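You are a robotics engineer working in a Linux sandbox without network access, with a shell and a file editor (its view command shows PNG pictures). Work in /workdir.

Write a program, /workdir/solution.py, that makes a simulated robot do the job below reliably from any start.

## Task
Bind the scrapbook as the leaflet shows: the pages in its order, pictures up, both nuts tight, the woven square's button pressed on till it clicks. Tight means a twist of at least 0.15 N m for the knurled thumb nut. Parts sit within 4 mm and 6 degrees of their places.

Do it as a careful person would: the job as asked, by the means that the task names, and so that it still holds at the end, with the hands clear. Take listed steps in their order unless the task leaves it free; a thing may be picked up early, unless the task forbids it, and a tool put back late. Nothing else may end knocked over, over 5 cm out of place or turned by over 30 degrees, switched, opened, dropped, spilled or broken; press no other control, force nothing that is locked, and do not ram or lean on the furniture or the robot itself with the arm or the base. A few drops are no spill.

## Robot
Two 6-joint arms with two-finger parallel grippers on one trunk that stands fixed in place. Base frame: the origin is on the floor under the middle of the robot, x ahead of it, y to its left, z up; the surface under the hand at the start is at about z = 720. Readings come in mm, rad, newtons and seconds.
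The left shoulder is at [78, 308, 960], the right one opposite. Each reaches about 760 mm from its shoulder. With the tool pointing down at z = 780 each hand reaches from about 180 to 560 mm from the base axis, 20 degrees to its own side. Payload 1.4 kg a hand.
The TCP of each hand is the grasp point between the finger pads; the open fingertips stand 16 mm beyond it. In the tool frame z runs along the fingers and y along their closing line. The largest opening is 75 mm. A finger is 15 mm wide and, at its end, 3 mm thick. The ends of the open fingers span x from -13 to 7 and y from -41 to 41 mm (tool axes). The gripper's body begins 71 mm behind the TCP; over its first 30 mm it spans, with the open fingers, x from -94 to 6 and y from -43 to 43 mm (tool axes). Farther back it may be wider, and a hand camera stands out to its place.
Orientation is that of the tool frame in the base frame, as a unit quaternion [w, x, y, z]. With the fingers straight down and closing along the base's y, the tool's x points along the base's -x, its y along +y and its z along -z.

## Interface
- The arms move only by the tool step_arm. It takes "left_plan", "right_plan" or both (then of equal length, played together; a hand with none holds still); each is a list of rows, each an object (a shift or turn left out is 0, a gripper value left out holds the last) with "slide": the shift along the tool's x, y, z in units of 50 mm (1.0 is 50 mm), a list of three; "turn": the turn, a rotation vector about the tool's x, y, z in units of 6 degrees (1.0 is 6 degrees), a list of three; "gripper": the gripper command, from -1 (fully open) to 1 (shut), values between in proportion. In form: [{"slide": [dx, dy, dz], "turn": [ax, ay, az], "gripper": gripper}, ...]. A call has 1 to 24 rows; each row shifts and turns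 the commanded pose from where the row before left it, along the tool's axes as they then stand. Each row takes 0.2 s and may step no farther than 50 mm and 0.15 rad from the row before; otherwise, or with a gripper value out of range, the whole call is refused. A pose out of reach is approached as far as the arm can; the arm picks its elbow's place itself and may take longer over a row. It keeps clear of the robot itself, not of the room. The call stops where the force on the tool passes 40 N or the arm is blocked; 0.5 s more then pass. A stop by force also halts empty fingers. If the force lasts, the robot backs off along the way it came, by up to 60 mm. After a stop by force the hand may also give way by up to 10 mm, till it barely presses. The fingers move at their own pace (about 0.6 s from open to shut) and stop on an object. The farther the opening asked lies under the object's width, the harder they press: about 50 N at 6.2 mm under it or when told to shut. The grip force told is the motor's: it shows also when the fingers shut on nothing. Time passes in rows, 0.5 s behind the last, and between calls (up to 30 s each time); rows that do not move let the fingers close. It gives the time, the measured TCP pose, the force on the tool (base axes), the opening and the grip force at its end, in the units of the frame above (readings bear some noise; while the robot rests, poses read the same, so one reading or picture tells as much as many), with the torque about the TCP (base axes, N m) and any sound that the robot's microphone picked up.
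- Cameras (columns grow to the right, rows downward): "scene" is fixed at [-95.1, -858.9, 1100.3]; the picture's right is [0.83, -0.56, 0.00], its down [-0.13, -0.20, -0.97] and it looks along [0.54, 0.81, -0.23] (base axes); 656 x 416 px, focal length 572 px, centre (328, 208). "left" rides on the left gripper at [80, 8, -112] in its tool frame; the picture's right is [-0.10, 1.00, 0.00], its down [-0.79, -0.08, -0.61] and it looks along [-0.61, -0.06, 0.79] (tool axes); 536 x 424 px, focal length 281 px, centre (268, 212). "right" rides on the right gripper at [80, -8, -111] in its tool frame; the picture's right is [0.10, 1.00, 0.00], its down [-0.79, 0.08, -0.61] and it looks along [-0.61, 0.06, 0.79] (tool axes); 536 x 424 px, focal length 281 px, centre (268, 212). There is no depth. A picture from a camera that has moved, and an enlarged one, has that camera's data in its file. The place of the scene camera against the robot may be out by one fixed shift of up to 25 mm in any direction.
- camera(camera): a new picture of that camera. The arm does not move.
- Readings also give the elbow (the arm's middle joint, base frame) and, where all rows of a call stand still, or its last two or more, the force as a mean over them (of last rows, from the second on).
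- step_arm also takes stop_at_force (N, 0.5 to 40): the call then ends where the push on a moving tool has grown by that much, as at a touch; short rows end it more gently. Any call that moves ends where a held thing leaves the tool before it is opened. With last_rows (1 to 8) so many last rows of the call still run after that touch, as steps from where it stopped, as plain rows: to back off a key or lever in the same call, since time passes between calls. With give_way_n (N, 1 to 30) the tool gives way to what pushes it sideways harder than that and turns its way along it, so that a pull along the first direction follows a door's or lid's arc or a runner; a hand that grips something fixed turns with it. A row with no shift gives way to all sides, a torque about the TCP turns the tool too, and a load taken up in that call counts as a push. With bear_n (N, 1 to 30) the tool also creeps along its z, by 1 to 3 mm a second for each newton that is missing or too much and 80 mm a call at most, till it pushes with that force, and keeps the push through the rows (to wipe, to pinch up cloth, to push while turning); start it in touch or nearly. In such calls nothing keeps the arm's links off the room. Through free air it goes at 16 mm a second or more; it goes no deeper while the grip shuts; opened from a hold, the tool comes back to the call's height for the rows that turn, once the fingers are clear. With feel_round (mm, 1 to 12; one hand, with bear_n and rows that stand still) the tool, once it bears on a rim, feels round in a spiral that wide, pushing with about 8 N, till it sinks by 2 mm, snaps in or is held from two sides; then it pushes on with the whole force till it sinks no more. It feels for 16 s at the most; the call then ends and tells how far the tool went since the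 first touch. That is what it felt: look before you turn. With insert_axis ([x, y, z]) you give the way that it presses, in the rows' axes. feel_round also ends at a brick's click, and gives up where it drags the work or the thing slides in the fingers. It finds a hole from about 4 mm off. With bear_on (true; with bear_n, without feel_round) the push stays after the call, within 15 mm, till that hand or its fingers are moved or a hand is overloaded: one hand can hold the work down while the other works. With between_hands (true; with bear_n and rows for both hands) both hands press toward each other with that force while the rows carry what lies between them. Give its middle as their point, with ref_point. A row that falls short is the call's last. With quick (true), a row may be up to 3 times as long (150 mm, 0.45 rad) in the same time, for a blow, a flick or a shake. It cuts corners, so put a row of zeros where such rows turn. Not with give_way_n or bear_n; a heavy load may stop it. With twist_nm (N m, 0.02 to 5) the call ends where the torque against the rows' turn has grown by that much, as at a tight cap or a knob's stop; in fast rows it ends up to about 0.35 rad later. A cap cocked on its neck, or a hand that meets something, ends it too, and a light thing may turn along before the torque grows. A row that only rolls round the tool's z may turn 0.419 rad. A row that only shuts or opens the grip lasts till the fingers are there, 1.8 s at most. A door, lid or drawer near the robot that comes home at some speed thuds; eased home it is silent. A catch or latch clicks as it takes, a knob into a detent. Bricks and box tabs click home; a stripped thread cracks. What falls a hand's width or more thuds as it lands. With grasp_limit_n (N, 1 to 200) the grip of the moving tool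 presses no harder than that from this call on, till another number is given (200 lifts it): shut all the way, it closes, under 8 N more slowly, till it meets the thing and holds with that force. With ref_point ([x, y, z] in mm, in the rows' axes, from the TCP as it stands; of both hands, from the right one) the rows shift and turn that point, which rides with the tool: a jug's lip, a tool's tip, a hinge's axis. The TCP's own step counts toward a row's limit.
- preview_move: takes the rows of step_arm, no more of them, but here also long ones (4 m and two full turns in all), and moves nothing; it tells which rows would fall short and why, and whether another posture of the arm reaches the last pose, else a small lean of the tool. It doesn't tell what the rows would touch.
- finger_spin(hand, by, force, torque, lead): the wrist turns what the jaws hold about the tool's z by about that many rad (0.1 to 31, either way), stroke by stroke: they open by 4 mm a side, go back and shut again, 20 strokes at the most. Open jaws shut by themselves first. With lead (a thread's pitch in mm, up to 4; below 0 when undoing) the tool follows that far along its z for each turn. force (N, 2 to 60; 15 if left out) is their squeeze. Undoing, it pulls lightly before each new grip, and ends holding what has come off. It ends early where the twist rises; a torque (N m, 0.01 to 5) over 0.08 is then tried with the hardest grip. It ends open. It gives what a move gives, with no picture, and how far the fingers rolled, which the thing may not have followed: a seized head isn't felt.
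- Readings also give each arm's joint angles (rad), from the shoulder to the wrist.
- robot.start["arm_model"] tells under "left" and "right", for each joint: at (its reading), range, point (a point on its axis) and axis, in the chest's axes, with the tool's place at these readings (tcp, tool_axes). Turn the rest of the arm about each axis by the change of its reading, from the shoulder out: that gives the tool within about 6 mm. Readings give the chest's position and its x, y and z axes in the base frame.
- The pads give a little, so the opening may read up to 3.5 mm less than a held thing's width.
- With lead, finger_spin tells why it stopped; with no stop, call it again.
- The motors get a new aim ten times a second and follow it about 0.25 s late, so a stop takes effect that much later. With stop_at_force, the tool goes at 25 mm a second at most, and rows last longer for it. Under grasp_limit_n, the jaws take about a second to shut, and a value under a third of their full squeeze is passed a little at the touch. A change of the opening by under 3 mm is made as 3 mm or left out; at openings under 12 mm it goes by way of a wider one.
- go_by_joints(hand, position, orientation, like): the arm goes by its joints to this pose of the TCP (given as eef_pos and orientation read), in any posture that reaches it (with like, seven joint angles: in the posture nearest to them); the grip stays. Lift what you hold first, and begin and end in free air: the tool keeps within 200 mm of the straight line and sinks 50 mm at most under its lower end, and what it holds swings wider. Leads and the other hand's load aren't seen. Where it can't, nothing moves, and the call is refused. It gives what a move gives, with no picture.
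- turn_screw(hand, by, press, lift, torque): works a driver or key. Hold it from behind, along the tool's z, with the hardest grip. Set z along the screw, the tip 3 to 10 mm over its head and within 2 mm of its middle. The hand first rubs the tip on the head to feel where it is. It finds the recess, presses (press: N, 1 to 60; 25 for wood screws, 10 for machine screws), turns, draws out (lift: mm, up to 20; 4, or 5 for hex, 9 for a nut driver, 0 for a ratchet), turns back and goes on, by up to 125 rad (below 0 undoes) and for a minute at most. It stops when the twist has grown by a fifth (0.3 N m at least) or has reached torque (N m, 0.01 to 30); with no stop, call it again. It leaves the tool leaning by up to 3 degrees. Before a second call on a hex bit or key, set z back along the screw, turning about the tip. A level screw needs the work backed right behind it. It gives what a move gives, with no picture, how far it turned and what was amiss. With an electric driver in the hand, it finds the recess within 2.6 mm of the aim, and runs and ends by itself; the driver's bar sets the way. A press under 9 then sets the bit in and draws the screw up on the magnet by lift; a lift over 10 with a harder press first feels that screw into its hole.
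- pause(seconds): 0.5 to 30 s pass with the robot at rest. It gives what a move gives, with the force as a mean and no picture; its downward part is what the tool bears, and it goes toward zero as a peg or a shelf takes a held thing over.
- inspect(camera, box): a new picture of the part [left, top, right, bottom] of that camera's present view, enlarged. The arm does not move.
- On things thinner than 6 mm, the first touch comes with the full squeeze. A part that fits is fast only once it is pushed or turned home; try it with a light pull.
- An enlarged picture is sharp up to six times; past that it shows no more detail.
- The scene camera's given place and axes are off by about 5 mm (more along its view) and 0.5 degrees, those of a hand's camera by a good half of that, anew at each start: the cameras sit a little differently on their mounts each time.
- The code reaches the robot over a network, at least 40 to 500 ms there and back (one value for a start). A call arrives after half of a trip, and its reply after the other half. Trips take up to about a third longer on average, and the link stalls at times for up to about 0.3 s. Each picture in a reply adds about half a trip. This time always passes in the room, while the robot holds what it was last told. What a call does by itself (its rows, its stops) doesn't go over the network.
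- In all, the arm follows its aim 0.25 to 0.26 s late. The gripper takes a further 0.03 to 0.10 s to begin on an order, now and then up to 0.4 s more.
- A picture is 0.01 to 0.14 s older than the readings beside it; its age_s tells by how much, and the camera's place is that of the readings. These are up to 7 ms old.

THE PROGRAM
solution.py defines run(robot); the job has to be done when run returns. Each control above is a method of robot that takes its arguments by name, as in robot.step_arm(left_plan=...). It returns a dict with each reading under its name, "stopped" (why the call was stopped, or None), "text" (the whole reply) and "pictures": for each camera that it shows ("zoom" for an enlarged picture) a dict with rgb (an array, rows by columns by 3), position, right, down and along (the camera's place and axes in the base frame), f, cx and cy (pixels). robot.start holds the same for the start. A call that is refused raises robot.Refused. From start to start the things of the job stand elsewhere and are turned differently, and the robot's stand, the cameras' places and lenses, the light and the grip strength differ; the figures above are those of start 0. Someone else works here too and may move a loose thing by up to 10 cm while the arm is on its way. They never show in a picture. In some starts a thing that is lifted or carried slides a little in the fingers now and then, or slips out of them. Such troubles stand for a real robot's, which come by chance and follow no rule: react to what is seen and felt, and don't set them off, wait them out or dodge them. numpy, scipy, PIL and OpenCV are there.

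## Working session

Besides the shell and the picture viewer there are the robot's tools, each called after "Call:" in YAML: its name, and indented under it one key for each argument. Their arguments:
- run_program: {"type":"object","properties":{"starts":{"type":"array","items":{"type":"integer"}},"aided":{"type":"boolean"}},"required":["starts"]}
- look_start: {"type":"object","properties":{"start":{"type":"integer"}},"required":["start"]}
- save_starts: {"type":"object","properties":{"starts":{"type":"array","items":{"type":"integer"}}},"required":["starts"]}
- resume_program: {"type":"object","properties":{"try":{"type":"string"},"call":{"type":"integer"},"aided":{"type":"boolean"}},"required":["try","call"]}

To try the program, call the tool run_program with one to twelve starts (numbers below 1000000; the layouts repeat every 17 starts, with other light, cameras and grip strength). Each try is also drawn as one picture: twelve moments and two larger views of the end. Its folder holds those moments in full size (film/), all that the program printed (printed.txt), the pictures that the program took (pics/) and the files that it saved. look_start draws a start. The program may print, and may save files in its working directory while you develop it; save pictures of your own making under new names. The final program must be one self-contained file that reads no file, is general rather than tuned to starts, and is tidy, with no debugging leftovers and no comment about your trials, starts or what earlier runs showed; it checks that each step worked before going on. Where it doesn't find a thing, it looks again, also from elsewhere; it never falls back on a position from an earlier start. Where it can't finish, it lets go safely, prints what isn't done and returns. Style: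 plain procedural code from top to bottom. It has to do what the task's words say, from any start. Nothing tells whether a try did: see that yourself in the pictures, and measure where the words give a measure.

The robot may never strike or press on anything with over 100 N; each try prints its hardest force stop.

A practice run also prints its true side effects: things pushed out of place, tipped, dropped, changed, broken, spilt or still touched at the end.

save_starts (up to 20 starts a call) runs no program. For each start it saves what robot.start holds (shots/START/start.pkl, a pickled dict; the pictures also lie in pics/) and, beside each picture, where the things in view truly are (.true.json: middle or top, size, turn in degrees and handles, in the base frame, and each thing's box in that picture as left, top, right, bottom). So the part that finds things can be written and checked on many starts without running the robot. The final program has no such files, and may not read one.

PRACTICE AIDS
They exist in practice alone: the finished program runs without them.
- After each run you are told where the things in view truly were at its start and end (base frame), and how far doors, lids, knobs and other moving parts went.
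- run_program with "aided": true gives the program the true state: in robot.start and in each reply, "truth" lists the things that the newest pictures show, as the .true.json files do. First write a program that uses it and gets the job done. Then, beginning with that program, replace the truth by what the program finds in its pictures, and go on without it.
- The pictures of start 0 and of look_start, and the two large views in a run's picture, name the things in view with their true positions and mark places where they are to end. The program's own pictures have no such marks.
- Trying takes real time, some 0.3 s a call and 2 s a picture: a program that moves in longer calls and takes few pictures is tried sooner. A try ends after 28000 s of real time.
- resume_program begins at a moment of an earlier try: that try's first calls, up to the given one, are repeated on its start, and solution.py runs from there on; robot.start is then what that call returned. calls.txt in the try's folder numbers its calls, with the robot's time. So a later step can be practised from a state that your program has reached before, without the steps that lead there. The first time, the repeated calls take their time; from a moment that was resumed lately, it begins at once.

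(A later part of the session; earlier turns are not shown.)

```bash
cd /workdir; cat shots/1/pics/000_scene.true.json | python3 -m json.tool | tr -d ' \n' | sed 's/},{/\n/g'; echo; cat > solution.py <<'EOF'
import numpy as np
from scipy.spatial.transform import Rotation as Rot
from PIL import Image

def qR(q):
    return Rot.from_quat([q[1],q[2],q[3],q[0]]).as_matrix()

def run(robot):
    print(robot.start['truth'] if 'truth' in robot.start else '')
    def zoom(cam, box, name):
        r = robot.inspect(camera=cam, box=box)
        p = r['pictures']['zoom']
        print(name, p['rgb'].shape, p['f'], p['cx'], p['cy'], r['time'] if 'time' in r else None, list(r.keys()))
        Image.fromarray(p['rgb']).save(name+'.png')
    zoom('scene',[70,90,350,300],'z_leaf')
    zoom('scene',[80,100,190,180],'z_l1')
    zoom('scene',[180,90,290,170],'z_l2')
    zoom('scene',[110,160,220,240],'z_l3')
    zoom('scene',[210,150,320,230],'z_l4')
    zoom('scene',[140,220,250,300],'z_l5')
    zoom('scene',[240,170,350,260],'z_l6')
    zoom('scene',[270,220,380,300],'z_jig')
    zoom('scene',[110,270,280,360],'z_sp')
    zoom('scene',[170,325,270,400],'z_sq')
    zoom('scene',[320,140,470,260],'z_rack')
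    zoom('scene',[330,270,420,330],'z_nut')
EOF
```

```text
{"time_s":0.0,"things":[{"name":"redscrapbookpage","centre":[416.0,-308.0,797.0],"size":[143.0,90.0,5.0],"yaw":180.0,"tilt":91,"foot_top_z":[726.0,869.0],"box":[375,123,399,188]
"name":"spinespacer","centre":[385.0,220.0,735.0],"size":[16.0,90.0,3.0],"yaw":-91.0,"tilt":0,"foot_top_z":[734.0,737.0],"box":[197,319,259,351]
"name":"spinespacer","centre":[385.0,176.0,735.0],"size":[16.0,90.0,3.0],"yaw":-90.0,"tilt":0,"foot_top_z":[734.0,737.0],"box":[219,303,280,331]
"name":"yellowscrapbookpage","centre":[332.0,-308.0,797.0],"size":[143.0,90.0,5.0],"yaw":-180.0,"tilt":91,"foot_top_z":[726.0,869.0],"box":[416,143,423,198]
"name":"spinespacer","centre":[385.0,132.0,735.0],"size":[16.0,90.0,3.0],"yaw":-89.0,"tilt":0,"foot_top_z":[734.0,737.0],"box":[240,287,299,313]
"name":"greenscrapbookpage","centre":[374.0,-308.0,797.0],"size":[143.0,90.0,5.0],"yaw":-180.0,"tilt":91,"foot_top_z":[726.0,869.0],"box":[395,120,419,193]
"name":"spinespacer","centre":[378.0,81.0,735.0],"size":[16.0,90.0,3.0],"yaw":-92.0,"tilt":0,"foot_top_z":[734.0,737.0],"box":[266,271,322,297]
"name":"purplescrapbookpage","centre":[290.0,-308.0,797.0],"size":[143.0,90.0,5.0],"yaw":-180.0,"tilt":91,"foot_top_z":[726.0,869.0]
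"name":"spinespacer","centre":[385.0,44.0,735.0],"size":[16.0,90.0,3.0],"yaw":-90.0,"tilt":0,"foot_top_z":[734.0,737.0],"box":[276,259,332,282]
"name":"scrapbookfrontcover","centre":[455.0,-308.0,792.0],"size":[133.0,96.0,13.0],"yaw":-180.0,"tilt":90,"foot_top_z":[726.0,859.0],"box":[355,121,378,184]
"name":"wovensquare","centre":[270.0,197.0,737.0],"size":[54.0,54.0,3.0],"yaw":-86.0,"tilt":0,"foot_top_z":[736.0,739.0],"box":[283,335,343,376]
"name":"woodenbutton","centre":[465.0,230.0,725.0],"size":[24.0,24.0,11.0],"yaw":-165.0,"tilt":0,"foot_top_z":[720.0,731.0],"box":[167,317,186,334]
"name":"knurledthumbnut","centre":[259.0,16.0,726.0],"size":[25.0,25.0,12.0],"yaw":-52.0,"tilt":0,"foot_top_z":[720.0,732.0],"box":[378,283,396,298]
"name":"knurledthumbnut","centre":[558.0,247.0,726.0],"size":[25.0,25.0,12.0],"yaw":136.0,"tilt":0,"foot_top_z":[720.0,732.0],"box":[108,301,128,317]
"name":"scrapbookbackcover","centre":[345.0,-83.0,756.0],"size":[133.0,96.0,42.0],"yaw":-90.0,"tilt":0,"foot_top_z":[735.0,777.0],"box":[321,217,409,265]
"name":"scrapbookleaflet","centre":[593.0,-84.0,853.0],"size":[420.0,193.0,265.0],"yaw":-89.0,"tilt":0,"foot_top_z":[720.0,985.0],"box":[113,47,347,283]}]}
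```

Call:
run_program:
  starts: [13]
  aided: true

```text
start 13: the program ran to its end; ended at 3 s after 12 calls; force stops 0; side effects: none; picture: runs/002_start13/film.png
truly, at the start (base frame, mm): red scrapbook page middle [516.0, -208.0, 797.0], turned 180.0 degrees; spine spacer middle [485.0, 320.0, 735.0], turned -91.0 degrees; orange scrapbook page middle [348.0, -208.0, 797.0], turned 180.0 degrees; spine spacer middle [485.0, 276.0, 735.0], turned -90.0 degrees; yellow scrapbook page middle [432.0, -208.0, 797.0], turned 180.0 degrees; spine spacer middle [485.0, 232.0, 735.0], turned -89.0 degrees; green scrapbook page middle [474.0, -208.0, 797.0], turned -180.0 degrees; spine spacer middle [485.0, 188.0, 735.0], turned -91.0 degrees; purple scrapbook page middle [390.0, -208.0, 797.0], turned -180.0 degrees; spine spacer middle [485.0, 144.0, 735.0], turned -90.0 degrees; scrapbook front cover middle [555.0, -208.0, 792.0], turned 180.0 degrees; woven square middle [374.0, 302.0, 737.0], turned -91.0 degrees; wooden button middle [351.0, 89.0, 725.0], turned 10.0 degrees; knurled thumb nut middle [528.0, -54.0, 726.0], turned 145.0 degrees; knurled thumb nut middle [319.0, 22.0, 726.0], turned -27.0 degrees; long stem middle [490.0, -498.0, 791.0], turned -90.0 degrees
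truly, at the end (base frame, mm): red scrapbook page middle [516.0, -208.0, 797.0], turned 180.0 degrees; spine spacer middle [485.0, 320.0, 735.0], turned -91.0 degrees; orange scrapbook page middle [348.0, -208.0, 797.0], turned 180.0 degrees; spine spacer middle [485.0, 276.0, 735.0], turned -90.0 degrees; yellow scrapbook page middle [432.0, -208.0, 797.0], turned 180.0 degrees; spine spacer middle [485.0, 232.0, 735.0], turned -89.0 degrees; green scrapbook page middle [474.0, -208.0, 797.0], turned -180.0 degrees; spine spacer middle [485.0, 188.0, 735.0], turned -91.0 degrees; purple scrapbook page middle [390.0, -208.0, 797.0], turned -180.0 degrees; spine spacer middle [485.0, 144.0, 735.0], turned -90.0 degrees; scrapbook front cover middle [555.0, -208.0, 792.0], turned 180.0 degrees; woven square middle [374.0, 302.0, 737.0], turned -91.0 degrees; wooden button middle [351.0, 89.0, 725.0], turned 10.0 degrees; knurled thumb nut middle [528.0, -54.0, 726.0], turned 145.0 degrees; knurled thumb nut middle [319.0, 22.0, 726.0], turned -27.0 degrees; long stem middle [490.0, -498.0, 791.0], turned -90.0 degrees
top_z': [734.0, 737.0]}, {'name': 'scrapbook front cover', 'centre': [555.0, -208.0, 792.0], 'size': [133.0, 96.0, 13.0], 'yaw': 180.0, 'tilt': 90, 'foot_top_z': [726.0, 859.0]}, {'name': 'woven square', 'centre': [374.0, 302.0, 737.0], 'size': [54.0, 54.0, 3.0], 'yaw': -91.0, 'tilt': 0, 'foot_top_z': [736.0, 739.0]}, {'name': 'wooden button', 'centre': [351.0, 89.0, 725.0], 'size': [24.0, 24.0, 11.0], 'yaw': 10.0, 'tilt': 0, 'foot_top_z': [720.0, 731.0]}, {'name': 'knurled thumb nut', 'centre': [528.0, -54.0, 726.0], 'size': [25.0, 25.0, 12.0], 'yaw': 145.0, 'tilt': 0, 'foot_top_z': [720.0, 732.0]}, {'name': 'knurled thumb nut', 'centre': [319.0, 22.0,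 726.0], 'size': [25.0, 25.0, 12.0], 'yaw': -27.0, 'tilt': 0, 'foot_top_z': [720.0, 732.0]}, {'name': 'long stem', 'centre': [490.0, -498.0, 791.0], 'size': [14.0, 14.0, 130.0], 'yaw': -90.0, 'tilt': 0, 'foot_top_z': [726.0, 856.0]}]
z_leaf (416, 656, 3) 1132.1 561.8 233.8 None ['stopped', 'text', '1.98 times; it has an f, cx and cy of its own', 'truth', 'pictures']
z_l1 (416, 656, 3) 2971.7 1331.6 561.6 None ['stopped', 'text', '5.20 times; it has an f, cx and cy of its own', 'truth', 'pictures']
z_l2 (416, 656, 3) 2971.7 811.6 613.6 None ['stopped', 'text', '5.20 times; it has an f, cx and cy of its own', 'truth', 'pictures']
z_l3 (416, 656, 3) 2971.7 1175.6 249.6 None ['stopped', 'text', '5.20 times; it has an f, cx and cy of its own', 'truth', 'pictures']
z_l4 (416, 656, 3) 2971.7 655.6 301.6 None ['stopped', 'text', '5.20 times; it has an f, cx and cy of its own', 'truth', 'pictures']
z_l5 (416, 656, 3) 2971.7 1019.6 -62.4 None ['stopped', 'text', '5.20 times; it has an f, cx and cy of its own', 'truth', 'pictures']
z_l6 (416, 656, 3) 2641.5 480.5 175.6 None ['stopped', 'text', '4.62 times; it has an f, cx and cy of its own', 'truth', 'pictures']
z_jig (416, 656, 3) 2971.7 343.6 -62.4 None ['stopped', 'text', '5.20 times; it has an f, cx and cy of its own', 'truth', 'pictures']
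z_sp (416, 656, 3) 2205.2 841.2 -204.9 None ['stopped', 'text', '3.86 times; it has an f, cx and cy of its own', 'truth', 'pictures']
z_sq (416, 656, 3) 3169.8 927.0 -649.0 None ['stopped', 'text', '5.55 times; it has an f, cx and cy of its own', 'truth', 'pictures']
z_rack (416, 656, 3) 1981.1 95.7 235.7 None ['stopped', 'text', '3.47 times; it has an f, cx and cy of its own', 'truth', 'pictures']
z_nut (416, 656, 3) 3962.2 2.1 -429.9 None ['stopped', 'text', '6.93 times; it has an f, cx and cy of its own', 'truth', 'pictures']
```

```bash
cd /workdir; ls runs/002_start13 runs/002_start13/*/; cat runs/002_start13/calls.txt; cat > mont.py <<'EOF'
import sys
from PIL import Image
def mont(files,out,cols=3,scale=1.0):
    ims=[Image.open(f).convert('RGB') for f in files]
    w=max(i.width for i in ims);h=max(i.height for i in ims)
    rows=(len(ims)+cols-1)//cols
    W=Image.new('RGB',(w*cols,h*rows))
    for k,i in enumerate(ims): W.paste(i,(w*(k%cols),h*(k//cols)))
    if scale!=1: W=W.resize((int(W.width*scale),int(W.height*scale)),Image.LANCZOS)
    W.save(out)
if __name__=='__main__':
    mont(sys.argv[4:],sys.argv[1],int(sys.argv[2]),float(sys.argv[3]))
EOF
d=runs/002_start13; python3 mont.py pics/a.png 2 1 $d/z_l[1-6].png;  python3 mont.py pics/b.png 2 1 $d/z_{leaf,jig,sp,sq,rack,nut}.png
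```

```text
runs/002_start13:
calls.txt
film
film.png
pics
printed.txt
solution.py
z_jig.png
z_l1.png
z_l2.png
z_l3.png
z_l4.png
z_l5.png
z_l6.png
z_leaf.png
z_nut.png
z_rack.png
z_sp.png
z_sq.png

runs/002_start13/film/:
00_0s.png
01_0s.png
02_0s.png
03_0s.png
04_0s.png
05_0s.png
06_3s.png
07_3s.png
08_3s.png
09_3s.png
10_3s.png
11_3s.png

runs/002_start13/pics/:
000_left.json
000_left.png
000_right.json
000_right.png
000_scene.json
000_scene.png
001_zoom.json
001_zoom.png
002_zoom.json
002_zoom.png
003_zoom.json
003_zoom.png
004_zoom.json
004_zoom.png
005_zoom.json
005_zoom.png
006_zoom.json
006_zoom.png
007_zoom.json
007_zoom.png
008_zoom.json
008_zoom.png
009_zoom.json
009_zoom.png
010_zoom.json
010_zoom.png
011_zoom.json
011_zoom.png
012_zoom.json
012_zoom.png
1 0.1 s inspect
2 0.3 s inspect
3 0.6 s inspect
4 0.8 s inspect
5 1.1 s inspect
6 1.4 s inspect
7 1.6 s inspect
8 1.9 s inspect
9 2.1 s inspect
10 2.4 s inspect
11 2.7 s inspect
12 2.9 s inspect
```

View /workdir/pics/a.png

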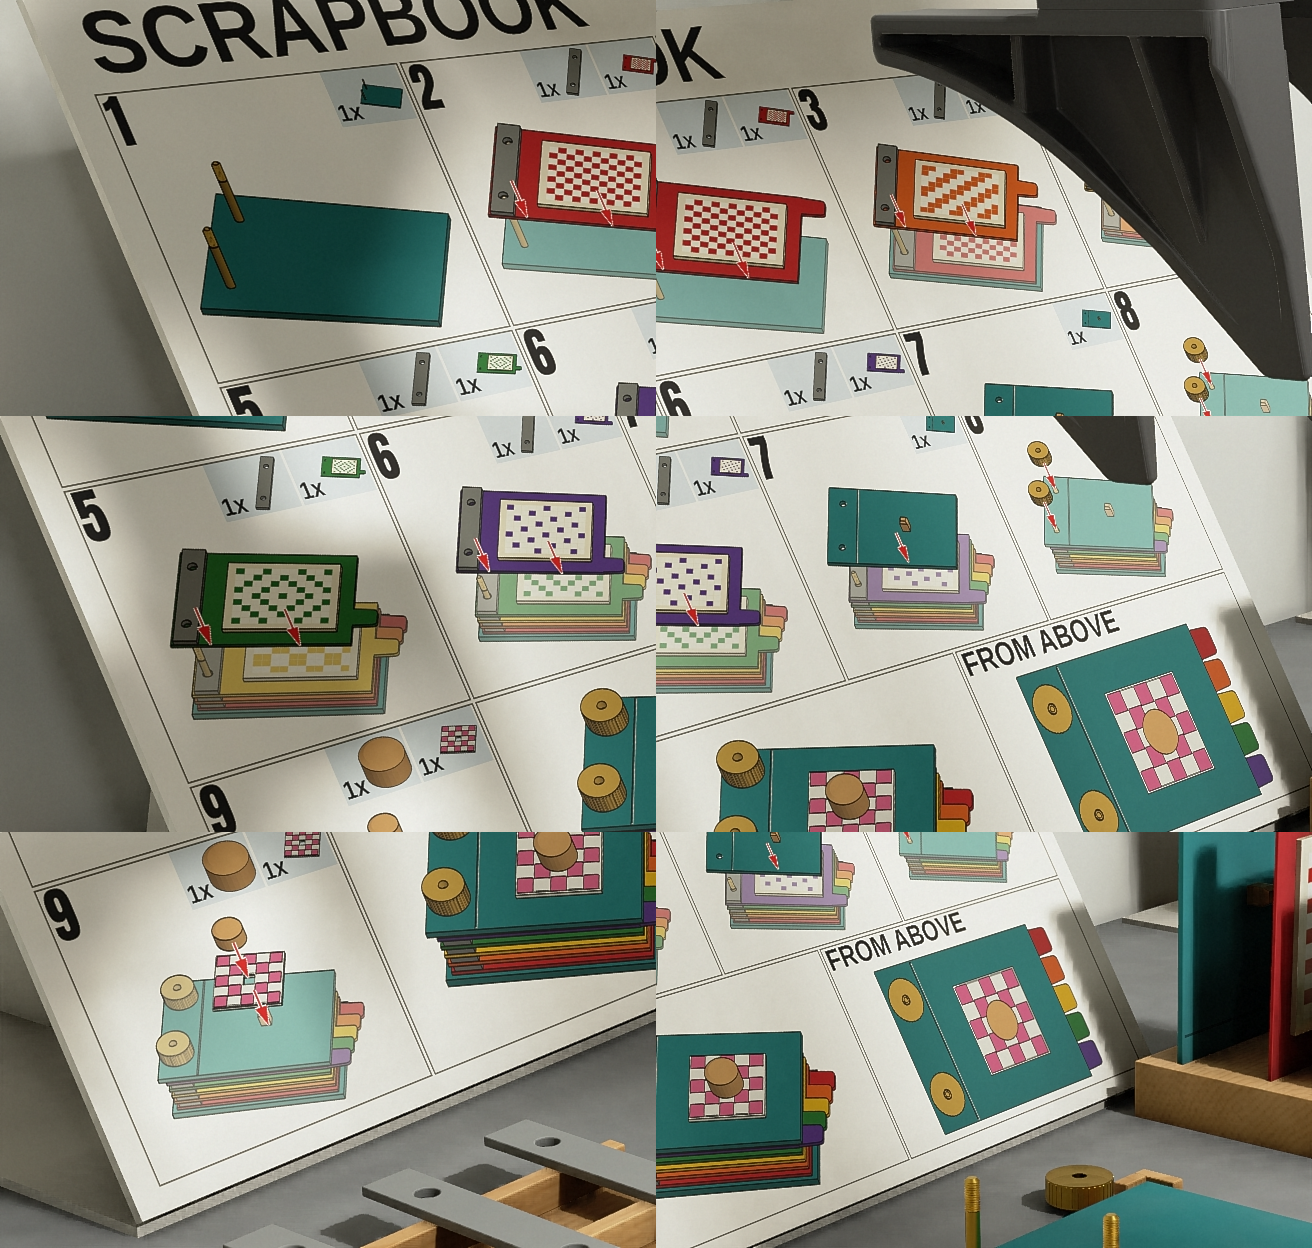

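View /workdir/pics/b.png

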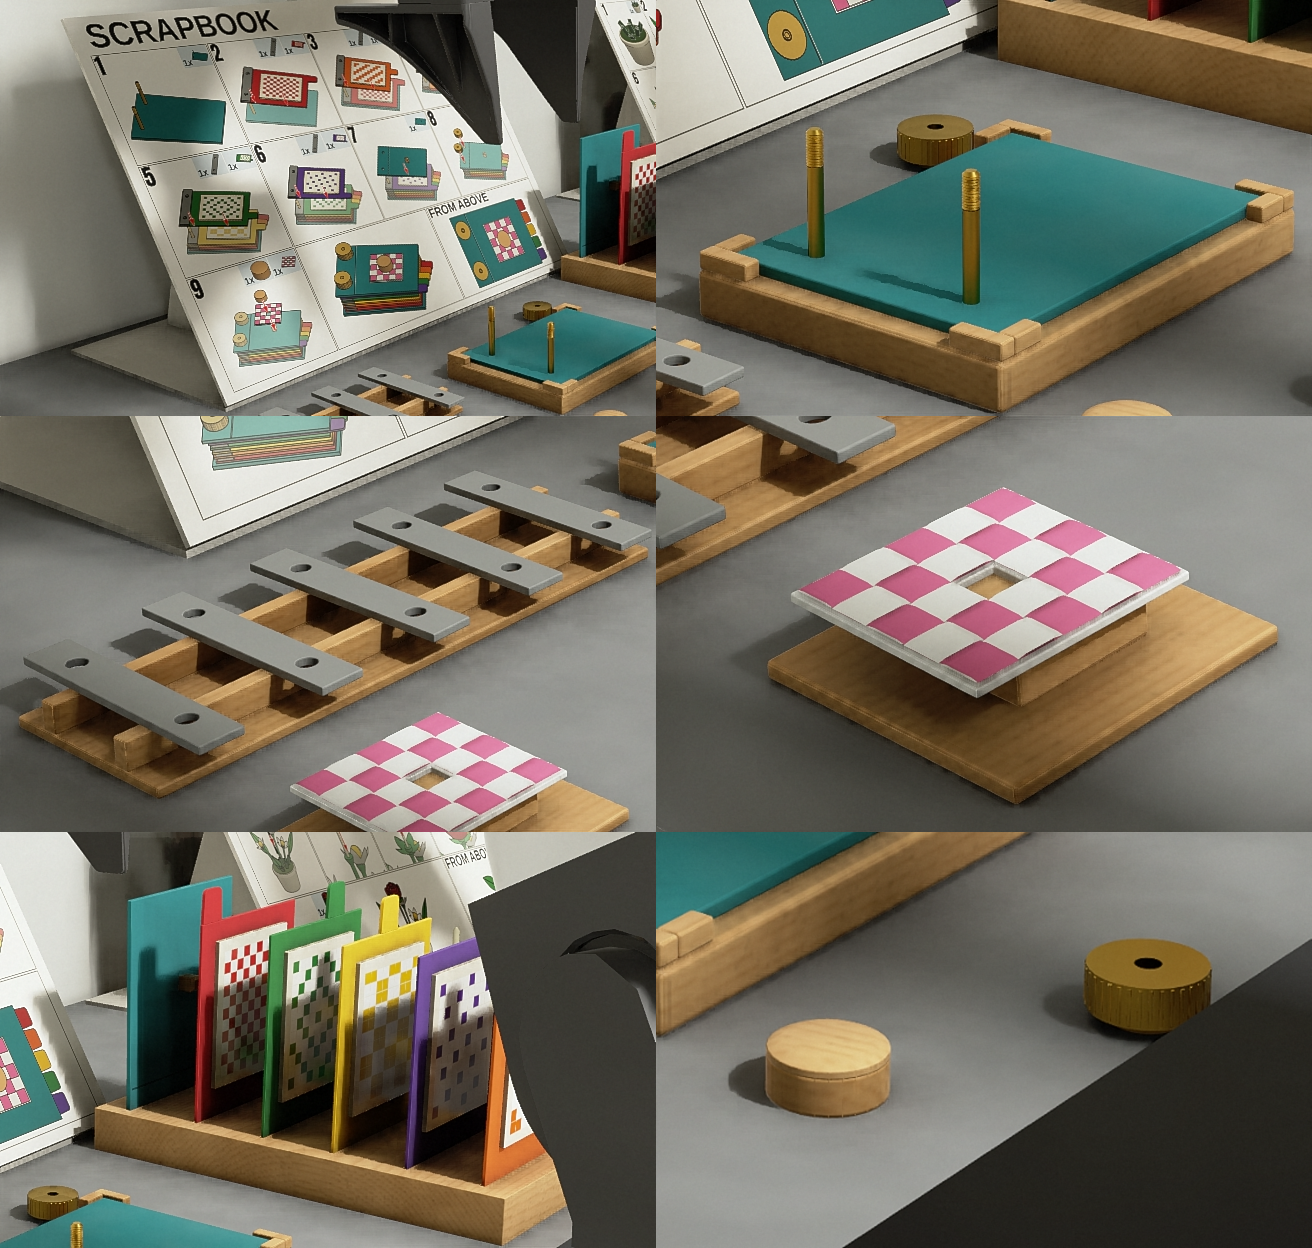

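```bash
cd /workdir
cat > solution.py <<'EOF'
import numpy as np, time
from scipy.spatial.transform import Rotation as Rot
from PIL import Image
np.set_printoptions(precision=2, suppress=True, linewidth=200)
def qR(q):
    return Rot.from_quat([q[1],q[2],q[3],q[0]]).as_matrix()

def run(robot):
    def show(tag, r, h='right'):
        print(tag, r['time'], r[h+'_eef_pos'], np.degrees((Rot.from_matrix(qR(r[h+'_orientation'])@np.diag([-1,1,-1]))).as_rotvec()), r[h+'_contact_force'], r[h+'_joint angles'], r['stopped'], list(r['pictures'].keys()))
    show('start', robot.start)
    t=time.time()
    r=robot.step_arm(right_plan=[{}]); print(time.time()-t); print(r['text']); print(r.keys())
    show('zero',r)
    for i in range(2):
        r=robot.step_arm(right_plan=[{}]); show('zero',r)
    r=robot.step_arm(right_plan=[{'slide':[-1,0,0]}]*2); show('x+100',r)
    r=robot.step_arm(right_plan=[{'slide':[0,1,0]}]*2); show('y+100',r)
    r=robot.step_arm(right_plan=[{}]); show('zero',r)
    r=robot.pause(seconds=2); show('pause',r)
    for ax,nm in ((0,'x-'),(1,'y+'),(2,'z-')):
        for s in (1,-1):
            for i in range(7):
                v=[0,0,0]; v[ax]=s/50
                r=robot.step_arm(right_plan=[{'slide':v}]); show(nm+' %d'%s,r)
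    print(time.time()-t)
    r=robot.preview_move(right_plan=[{'slide':[0,0,0],'turn':[-15,0,0]}]); print(r)
    r=robot.camera(camera='right'); print(r['text'], r.keys())
    r=robot.go_by_joints(hand='right', position=[350,-300,1000], orientation=[0,0,1,0]); show('gbj',r); print(r['text'])
    r=robot.step_arm(right_plan=[{}]); show('zero',r)
    r=robot.step_arm(right_plan=[{'gripper':1}]); print(r['text'])
    print(time.time()-t)
EOF
```

```text
(no output)
```

Call:
run_program:
  starts: [0]

```text
start 0: the program ran to its end; ended at 62 s after 54 calls; force stops 0; side effects: none; picture: runs/003_start0/film.png
truly, at the start (base frame, mm): red scrapbook page middle [466.0, -358.0, 797.0], turned 180.0 degrees; spine spacer middle [435.0, 170.0, 735.0], turned -91.0 degrees; orange scrapbook page middle [298.0, -358.0, 797.0], turned 180.0 degrees; spine spacer middle [435.0, 126.0, 735.0], turned -90.0 degrees; yellow scrapbook page middle [382.0, -358.0, 797.0], turned 180.0 degrees; spine spacer middle [435.0, 82.0, 735.0], turned -89.0 degrees; green scrapbook page middle [424.0, -358.0, 797.0], turned -180.0 degrees; spine spacer middle [435.0, 38.0, 735.0], turned -91.0 degrees; purple scrapbook page middle [340.0, -358.0, 797.0], turned -180.0 degrees; spine spacer middle [435.0, -6.0, 735.0], turned -90.0 degrees; scrapbook front cover middle [505.0, -358.0, 792.0], turned 180.0 degrees; woven square middle [320.0, 147.0, 737.0], turned -86.0 degrees; wooden button middle [560.0, 172.0, 725.0], turned -17.0 degrees; knurled thumb nut middle [311.0, -205.0, 726.0], turned 41.0 degrees; yellow bead middle [280.0, -563.0, 727.0], turned 0.0 degrees; yellow bead middle [280.0, -613.0, 727.0], turned 0.0 degrees
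truly, at the end (base frame, mm): red scrapbook page middle [466.0, -358.0, 797.0], turned 180.0 degrees; spine spacer middle [435.0, 170.0, 735.0], turned -91.0 degrees; orange scrapbook page middle [298.0, -358.0, 797.0], turned 180.0 degrees; spine spacer middle [435.0, 126.0, 735.0], turned -90.0 degrees; yellow scrapbook page middle [382.0, -358.0, 797.0], turned 180.0 degrees; spine spacer middle [435.0, 82.0, 735.0], turned -89.0 degrees; green scrapbook page middle [424.0, -358.0, 797.0], turned -180.0 degrees; spine spacer middle [435.0, 38.0, 735.0], turned -91.0 degrees; purple scrapbook page middle [340.0, -358.0, 797.0], turned -180.0 degrees; spine spacer middle [435.0, -6.0, 735.0], turned -90.0 degrees; scrapbook front cover middle [505.0, -358.0, 792.0], turned 180.0 degrees; woven square middle [320.0, 147.0, 737.0], turned -86.0 degrees; wooden button middle [560.0, 172.0, 725.0], turned -17.0 degrees; knurled thumb nut middle [311.0, -205.0, 726.0], turned 41.0 degrees; knurled thumb nut middle [476.0, -212.0, 726.0], turned -25.0 degrees; short stem middle [440.0, -498.0, 771.0], turned -90.0 degrees
443, 0.499, 0.0, 1.326, 1.306, 1.574, -0.436] None []
z- -1 57.1 [377.6, -471.9, 948.1] [-0.46 -0.34 -0.34] [-2.1, 2.2, -1.3] [-0.443, 0.499, 0.0, 1.325, 1.309, 1.574, -0.436] None []
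20.6459641456604
{'stopped': None, 'text': 'right hand would fall short: row 1 (row 1: joint 4 at its end (1 is at the shoulder); short by 1.0 mm and 1.257 rad; no clear posture reaches the last pose from here)', 'right hand would fall short': 'row 1 (row 1: joint 4 at its end (1 is at the shoulder); short by 1.0 mm and 1.257 rad; no clear posture reaches the last pose from here)', 'pictures': {}}
taken dict_keys(['stopped', 'text', 'taken', 'pictures'])
gbj 59.5 [354.3, -299.6, 998.6] [ 0.11 -0.46  0.34] [1.8, -0.2, 2.1] [0.002, 0.25, 0.0, 1.468, 1.415, 1.569, -0.007] None []
time: 59.5
left_eef_pos: [289.9, 418.5, 993.3]
left_orientation: [-0.004, -0.003, 1.0, 0.005]
left_contact_force: [-0.6, 0.0, -0.1]
left_torque: [-0.01, 0.03, 0.0]
left_grip_width: 74.9
left_gripper_force: 0.0
left_joint angles: [-0.401, 0.103, 0.0, 1.665, 1.375, 1.583, -0.398]
left_elbow: [103.9, 318.0, 1222.9]
right_eef_pos: [354.3, -299.6, 998.6]
right_orientation: [0.004, -0.003, 1.0, 0.001]
right_contact_force: [1.8, -0.2, 2.1]
right_torque: [0.0, -0.05, 0.08]
right_grip_width: 74.9
right_gripper_force: 0.1
right_joint angles: [0.002, 0.25, 0.0, 1.468, 1.415, 1.569, -0.007]
right_elbow: [145.0, -300.0, 1215.7]
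chest position: [-0.1, 0.0, 959.9]
chest axes: [[1.0, 0.0, 0.0], [0.0, 1.0, 0.0], [0.0, 0.0, 1.0]]
zero 60.7 [354.1, -299.2, 998.6] [ 0.11 -0.46  0.46] [2.9, 0.3, 1.1] [0.002, 0.25, 0.0, 1.468, 1.417, 1.567, -0.007] None []
time: 62.2
left_eef_pos: [290.0, 418.4, 993.3]
left_orientation: [-0.004, -0.002, 1.0, 0.005]
left_contact_force: [-0.1, -0.1, -0.5]
left_mean force: [-0.05, -0.09, -0.1]
left_torque: [0.0, 0.01, 0.03]
left_grip_width: 74.9
left_gripper_force: 0.1
left_joint angles: [-0.401, 0.103, 0.0, 1.665, 1.375, 1.583, -0.396]
left_elbow: [103.9, 318.0, 1222.9]
right_eef_pos: [352.9, -299.5, 998.3]
right_orientation: [0.002, -0.003, 1.0, 0.002]
right_contact_force: [1.8, -0.1, 1.1]
right_mean force: [2.07, -0.05, 0.38]
right_torque: [-0.01, -0.02, -0.01]
right_grip_width: 0.0
right_gripper_force: 36.7
right_joint angles: [0.002, 0.25, 0.0, 1.471, 1.419, 1.567, -0.005]
right_elbow: [145.0, -300.0, 1215.7]
right joints allow a turn about the tool's z of: [2.094, -2.094]
chest position: [-0.1, 0.0, 959.9]
chest axes: [[1.0, 0.0, 0.0], [0.0, 1.0, 0.0], [0.0, 0.0, 1.0]]
22.636427640914917
```

```bash
cd /workdir; cat runs/003_start0/printed.txt; ls runs/003_start0/pics | wc -l
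```

```text
start 0.0 [277.5, -574.4, 949.9] [-0.57 -0.11 -0.23] [-0.2, 0.2, -0.8] [-0.806, 0.408, 0.0, 1.45, 1.274, 1.578, -0.803] None ['scene', 'right', 'left']
0.31405138969421387
time: 0.9
left_eef_pos: [290.0, 418.3, 993.3]
left_orientation: [-0.004, -0.002, 1.0, 0.005]
left_contact_force: [0.4, 0.8, 0.8]
left_mean force: [-0.2, -0.03, -0.2]
left_torque: [-0.01, 0.01, -0.04]
left_grip_width: 74.9
left_gripper_force: 0.1
left_joint angles: [-0.401, 0.103, 0.0, 1.665, 1.375, 1.583, -0.396]
left_elbow: [103.9, 318.0, 1222.9]
right_eef_pos: [277.6, -574.4, 949.9]
right_orientation: [0.001, 0.002, 1.0, -0.005]
right_contact_force: [-0.7, -0.8, 0.3]
right_mean force: [-0.11, -0.34, 0.01]
right_torque: [0.0, 0.02, 0.01]
right_grip_width: 74.9
right_gripper_force: 0.1
right_joint angles: [-0.806, 0.408, 0.0, 1.45, 1.274, 1.578, -0.803]
right_elbow: [146.0, -389.9, 1202.0]
right joints allow a turn about the tool's z of: [2.967, -1.222]
chest position: [-0.1, 0.0, 959.9]
chest axes: [[1.0, 0.0, 0.0], [0.0, 1.0, 0.0], [0.0, 0.0, 1.0]]
dict_keys(['stopped', 'text', 'time', 'left_eef_pos', 'left_orientation', 'left_contact_force', 'left_mean force', 'left_torque', 'left_grip_width', 'left_gripper_force', 'left_joint angles', 'left_elbow', 'right_eef_pos', 'right_orientation', 'right_contact_force', 'right_mean force', 'right_torque', 'right_grip_width', 'right_gripper_force', 'right_joint angles', 'right_elbow', "right joints allow a turn about the tool's z of", 'chest position', 'chest axes', 'pictures'])
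zero 0.9 [277.6, -574.4, 949.9] [-0.57 -0.11 -0.23] [-0.7, -0.8, 0.3] [-0.806, 0.408, 0.0, 1.45, 1.274, 1.578, -0.803] None []
zero 2.0 [277.6, -574.4, 949.9] [-0.57 -0.11 -0.23] [0.0, -0.2, 0.0] [-0.806, 0.408, 0.0, 1.45, 1.274, 1.578, -0.803] None []
zero 3.1 [277.6, -574.4, 949.9] [-0.57 -0.11 -0.23] [-0.4, -0.7, 0.2] [-0.806, 0.408, 0.0, 1.45, 1.274, 1.578, -0.803] None []
x+100 4.5 [375.6, -576.1, 952.4] [-0.92 -0.57 -0.11] [-5.0, 3.2, -2.7] [-0.653, 0.75, 0.0, 0.901, 1.473, 1.576, -0.653] None []
y+100 5.8 [378.9, -477.6, 946.8] [-0.23  0.    0.  ] [4.5, -2.2, 1.3] [-0.454, 0.522, 0.0, 1.297, 1.323, 1.574, -0.454] None []
zero 6.9 [377.6, -475.5, 945.4] [0.   0.46 0.11] [2.7, -1.6, 0.5] [-0.45, 0.522, 0.0, 1.304, 1.323, 1.574, -0.452] None []
pause 9.8 [377.5, -475.5, 945.4] [0.   0.46 0.11] [2.8, -1.5, 0.0] [-0.45, 0.52, 0.0, 1.304, 1.323, 1.574, -0.452] None []
x- 1 10.9 [376.7, -476.2, 945.3] [0.   0.46 0.  ] [5.4, -1.9, 0.2] [-0.454, 0.518, 0.0, 1.309, 1.319, 1.574, -0.454] None []
x- 1 12.0 [376.6, -475.2, 944.9] [0.   0.46 0.11] [2.4, -0.6, 0.9] [-0.45, 0.517, 0.0, 1.312, 1.319, 1.574, -0.452] None []
x- 1 13.2 [375.6, -474.8, 945.3] [0.   0.46 0.11] [2.3, -0.6, 0.4] [-0.45, 0.513, 0.0, 1.318, 1.319, 1.574, -0.452] None []
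x- 1 14.2 [374.6, -474.5, 945.7] [0.   0.46 0.11] [2.6, -0.9, 0.8] [-0.452, 0.508, 0.0, 1.323, 1.319, 1.574, -0.452] None []
x- 1 15.4 [373.3, -474.8, 945.3] [0.   0.46 0.  ] [1.4, 0.3, 0.0] [-0.454, 0.504, 0.0, 1.33, 1.314, 1.574, -0.454] None []
x- 1 16.5 [373.0, -474.1, 945.6] [0.   0.46 0.  ] [2.3, -1.3, 1.9] [-0.452, 0.501, 0.0, 1.335, 1.314, 1.574, -0.454] None []
x- 1 17.6 [372.0, -473.8, 945.1] [0.   0.46 0.  ] [2.7, -1.0, 1.2] [-0.454, 0.496, 0.0, 1.344, 1.309, 1.574, -0.454] None []
x- -1 18.8 [371.8, -473.6, 945.1] [0.   0.46 0.  ] [0.6, -0.6, -0.3] [-0.454, 0.496, 0.0, 1.344, 1.311, 1.574, -0.454] None []
x- -1 19.9 [371.7, -473.3, 945.0] [0.11 0.46 0.11] [-0.7, -0.2, -0.8] [-0.452, 0.496, 0.0, 1.344, 1.311, 1.574, -0.452] None []
x- -1 21.0 [371.9, -473.3, 945.2] [0.   0.46 0.11] [-0.7, 0.4, -1.7] [-0.452, 0.496, 0.0, 1.344, 1.311, 1.574, -0.452] None []
x- -1 22.1 [372.2, -473.3, 945.4] [0.   0.46 0.11] [-2.4, 0.3, -0.7] [-0.45, 0.496, 0.0, 1.342, 1.311, 1.574, -0.452] None []
x- -1 23.2 [374.6, -474.0, 947.4] [-0.23 -0.11  0.11] [-0.9, 0.8, -0.6] [-0.45, 0.496, 0.0, 1.332, 1.311, 1.574, -0.452] None []
x- -1 24.4 [375.1, -473.6, 947.5] [-0.34 -0.11  0.11] [-2.1, 1.1, -1.2] [-0.449, 0.497, 0.0, 1.33, 1.311, 1.574, -0.45] None []
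x- -1 25.5 [377.1, -474.4, 949.6] [-0.46 -0.46  0.11] [-1.9, 1.5, 0.0] [-0.449, 0.497, 0.0, 1.321, 1.312, 1.574, -0.45] None []
y+ 1 26.6 [377.4, -474.3, 949.7] [-0.46 -0.57  0.  ] [-1.8, 0.8, -1.0] [-0.449, 0.497, 0.0, 1.321, 1.311, 1.574, -0.449] None []
y+ 1 27.8 [377.5, -473.7, 949.8] [-0.46 -0.57 -0.11] [0.7, -1.0, -0.4] [-0.447, 0.497, 0.0, 1.321, 1.311, 1.574, -0.445] None []
y+ 1 28.9 [377.6, -473.4, 949.7] [-0.46 -0.57 -0.11] [-1.1, 0.2, 0.7] [-0.447, 0.497, 0.0, 1.319, 1.312, 1.574, -0.445] None []
y+ 1 30.0 [378.0, -472.5, 949.7] [-0.46 -0.57 -0.11] [-0.7, 0.1, -0.3] [-0.443, 0.497, 0.0, 1.319, 1.311, 1.574, -0.442] None []
y+ 1 31.2 [378.1, -472.5, 949.8] [-0.46 -0.57 -0.11] [-0.4, -1.0, 0.6] [-0.443, 0.497, 0.0, 1.321, 1.311, 1.574, -0.442] None []
y+ 1 32.4 [378.9, -471.1, 949.8] [-0.46 -0.57 -0.11] [0.7, -1.4, 1.0] [-0.44, 0.497, 0.0, 1.321, 1.311, 1.574, -0.438] None []
y+ 1 33.5 [378.7, -469.2, 949.0] [-0.34 -0.34 -0.11] [1.2, -1.3, 1.1] [-0.435, 0.497, 0.0, 1.325, 1.311, 1.574, -0.435] None []
y+ -1 34.6 [378.4, -469.3, 948.9] [-0.34 -0.34 -0.11] [-0.3, -0.5, 0.3] [-0.436, 0.497, 0.0, 1.325, 1.312, 1.574, -0.435] None []
y+ -1 35.7 [378.4, -469.6, 948.9] [-0.34 -0.34 -0.11] [0.9, -0.8, -0.1] [-0.436, 0.497, 0.0, 1.325, 1.311, 1.574, -0.435] None []
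y+ -1 36.8 [378.2, -469.9, 948.8] [-0.34 -0.34 -0.23] [0.3, 0.5, -0.3] [-0.438, 0.497, 0.0, 1.325, 1.312, 1.574, -0.435] None []
y+ -1 37.9 [378.0, -470.4, 948.8] [-0.34 -0.34 -0.23] [-0.4, 0.1, 0.9] [-0.44, 0.497, 0.0, 1.323, 1.312, 1.574, -0.435] None []
y+ -1 39.1 [377.6, -471.1, 949.1] [-0.46 -0.46 -0.34] [-1.2, 1.0, 0.5] [-0.442, 0.497, 0.0, 1.323, 1.312, 1.574, -0.436] None []
y+ -1 40.2 [377.6, -471.3, 949.2] [-0.46 -0.46 -0.34] [-2.2, 0.7, -0.9] [-0.442, 0.497, 0.0, 1.323, 1.312, 1.574, -0.436] None []
y+ -1 41.3 [377.8, -471.5, 949.5] [-0.46 -0.46 -0.34] [-2.4, 1.2, -0.2] [-0.442, 0.497, 0.0, 1.321, 1.312, 1.574, -0.436] None []
z- 1 42.4 [378.2, -471.8, 949.5] [-0.46 -0.46 -0.34] [0.3, -0.6, 0.6] [-0.442, 0.497, 0.0, 1.321, 1.311, 1.574, -0.436] None []
z- 1 43.5 [378.1, -471.8, 949.4] [-0.46 -0.46 -0.34] [-0.6, 0.1, 0.0] [-0.442, 0.497, 0.0, 1.321, 1.311, 1.574, -0.436] None []
z- 1 44.6 [378.2, -472.0, 949.3] [-0.46 -0.46 -0.34] [-0.8, 1.2, 0.2] [-0.442, 0.497, 0.0, 1.321, 1.311, 1.574, -0.436] None []
z- 1 45.8 [378.7, -472.3, 949.1] [-0.46 -0.57 -0.34] [-0.5, 0.9, 0.4] [-0.442, 0.497, 0.0, 1.321, 1.309, 1.574, -0.436] None []
z- 1 47.0 [379.4, -472.8, 948.9] [-0.57 -0.8  -0.34] [-0.4, 1.0, 0.3] [-0.443, 0.499, 0.0, 1.321, 1.306, 1.574, -0.436] None []
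z- 1 48.1 [379.5, -472.9, 948.9] [-0.57 -0.8  -0.34] [-0.4, 0.3, 0.0] [-0.443, 0.497, 0.0, 1.321, 1.304, 1.574, -0.436] None []
z- 1 49.2 [379.6, -472.9, 947.0] [-0.57 -0.8  -0.34] [0.1, 0.4, 1.4] [-0.443, 0.499, 0.0, 1.328, 1.297, 1.574, -0.436] None []
z- -1 50.3 [379.4, -472.8, 947.0] [-0.57 -0.8  -0.34] [0.1, 0.7, 0.2] [-0.443, 0.499, 0.0, 1.328, 1.299, 1.574, -0.436] None []
z- -1 51.5 [379.2, -472.8, 947.2] [-0.57 -0.8  -0.34] [1.4, 0.2, 0.4] [-0.443, 0.497, 0.0, 1.328, 1.299, 1.574, -0.436] None []
z- -1 52.6 [379.2, -472.9, 947.1] [-0.57 -0.69 -0.46] [-1.7, 0.6, -0.8] [-0.443, 0.499, 0.0, 1.328, 1.3, 1.574, -0.436] None []
z- -1 53.7 [378.8, -472.7, 947.3] [-0.46 -0.57 -0.46] [-2.0, 0.9, -0.7] [-0.443, 0.499, 0.0, 1.328, 1.302, 1.574, -0.436] None []
z- -1 54.9 [377.8, -472.2, 947.4] [-0.46 -0.46 -0.46] [-2.7, 2.2, -1.6] [-0.443, 0.499, 0.0, 1.328, 1.306, 1.574, -0.436] None []
z- -1 56.0 [377.6, -472.1, 947.5] [-0.34 -0.34 -0.46] [-2.4, 1.5, -0.9] [-0.443, 0.499, 0.0, 1.326, 1.306, 1.574, -0.436] None []
z- -1 57.1 [377.6, -471.9, 948.1] [-0.46 -0.34 -0.34] [-2.1, 2.2, -1.3] [-0.443, 0.499, 0.0, 1.325, 1.309, 1.574, -0.436] None []
20.6459641456604
{'stopped': None, 'text': 'right hand would fall short: row 1 (row 1: joint 4 at its end (1 is at the shoulder); short by 1.0 mm and 1.257 rad; no clear posture reaches the last pose from here)', 'right hand would fall short': 'row 1 (row 1: joint 4 at its end (1 is at the shoulder); short by 1.0 mm and 1.257 rad; no clear posture reaches the last pose from here)', 'pictures': {}}
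taken dict_keys(['stopped', 'text', 'taken', 'pictures'])
gbj 59.5 [354.3, -299.6, 998.6] [ 0.11 -0.46  0.34] [1.8, -0.2, 2.1] [0.002, 0.25, 0.0, 1.468, 1.415, 1.569, -0.007] None []
time: 59.5
left_eef_pos: [289.9, 418.5, 993.3]
left_orientation: [-0.004, -0.003, 1.0, 0.005]
left_contact_force: [-0.6, 0.0, -0.1]
left_torque: [-0.01, 0.03, 0.0]
left_grip_width: 74.9
left_gripper_force: 0.0
left_joint angles: [-0.401, 0.103, 0.0, 1.665, 1.375, 1.583, -0.398]
left_elbow: [103.9, 318.0, 1222.9]
right_eef_pos: [354.3, -299.6, 998.6]
right_orientation: [0.004, -0.003, 1.0, 0.001]
right_contact_force: [1.8, -0.2, 2.1]
right_torque: [0.0, -0.05, 0.08]
right_grip_width: 74.9
right_gripper_force: 0.1
right_joint angles: [0.002, 0.25, 0.0, 1.468, 1.415, 1.569, -0.007]
right_elbow: [145.0, -300.0, 1215.7]
chest position: [-0.1, 0.0, 959.9]
chest axes: [[1.0, 0.0, 0.0], [0.0, 1.0, 0.0], [0.0, 0.0, 1.0]]
zero 60.7 [354.1, -299.2, 998.6] [ 0.11 -0.46  0.46] [2.9, 0.3, 1.1] [0.002, 0.25, 0.0, 1.468, 1.417, 1.567, -0.007] None []
time: 62.2
left_eef_pos: [290.0, 418.4, 993.3]
left_orientation: [-0.004, -0.002, 1.0, 0.005]
left_contact_force: [-0.1, -0.1, -0.5]
left_mean force: [-0.05, -0.09, -0.1]
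left_torque: [0.0, 0.01, 0.03]
left_grip_width: 74.9
left_gripper_force: 0.1
left_joint angles: [-0.401, 0.103, 0.0, 1.665, 1.375, 1.583, -0.396]
left_elbow: [103.9, 318.0, 1222.9]
right_eef_pos: [352.9, -299.5, 998.3]
right_orientation: [0.002, -0.003, 1.0, 0.002]
right_contact_force: [1.8, -0.1, 1.1]
right_mean force: [2.07, -0.05, 0.38]
right_torque: [-0.01, -0.02, -0.01]
right_grip_width: 0.0
right_gripper_force: 36.7
right_joint angles: [0.002, 0.25, 0.0, 1.471, 1.419, 1.567, -0.005]
right_elbow: [145.0, -300.0, 1215.7]
right joints allow a turn about the tool's z of: [2.094, -2.094]
chest position: [-0.1, 0.0, 959.9]
chest axes: [[1.0, 0.0, 0.0], [0.0, 1.0, 0.0], [0.0, 0.0, 1.0]]
22.636427640914917
8
```

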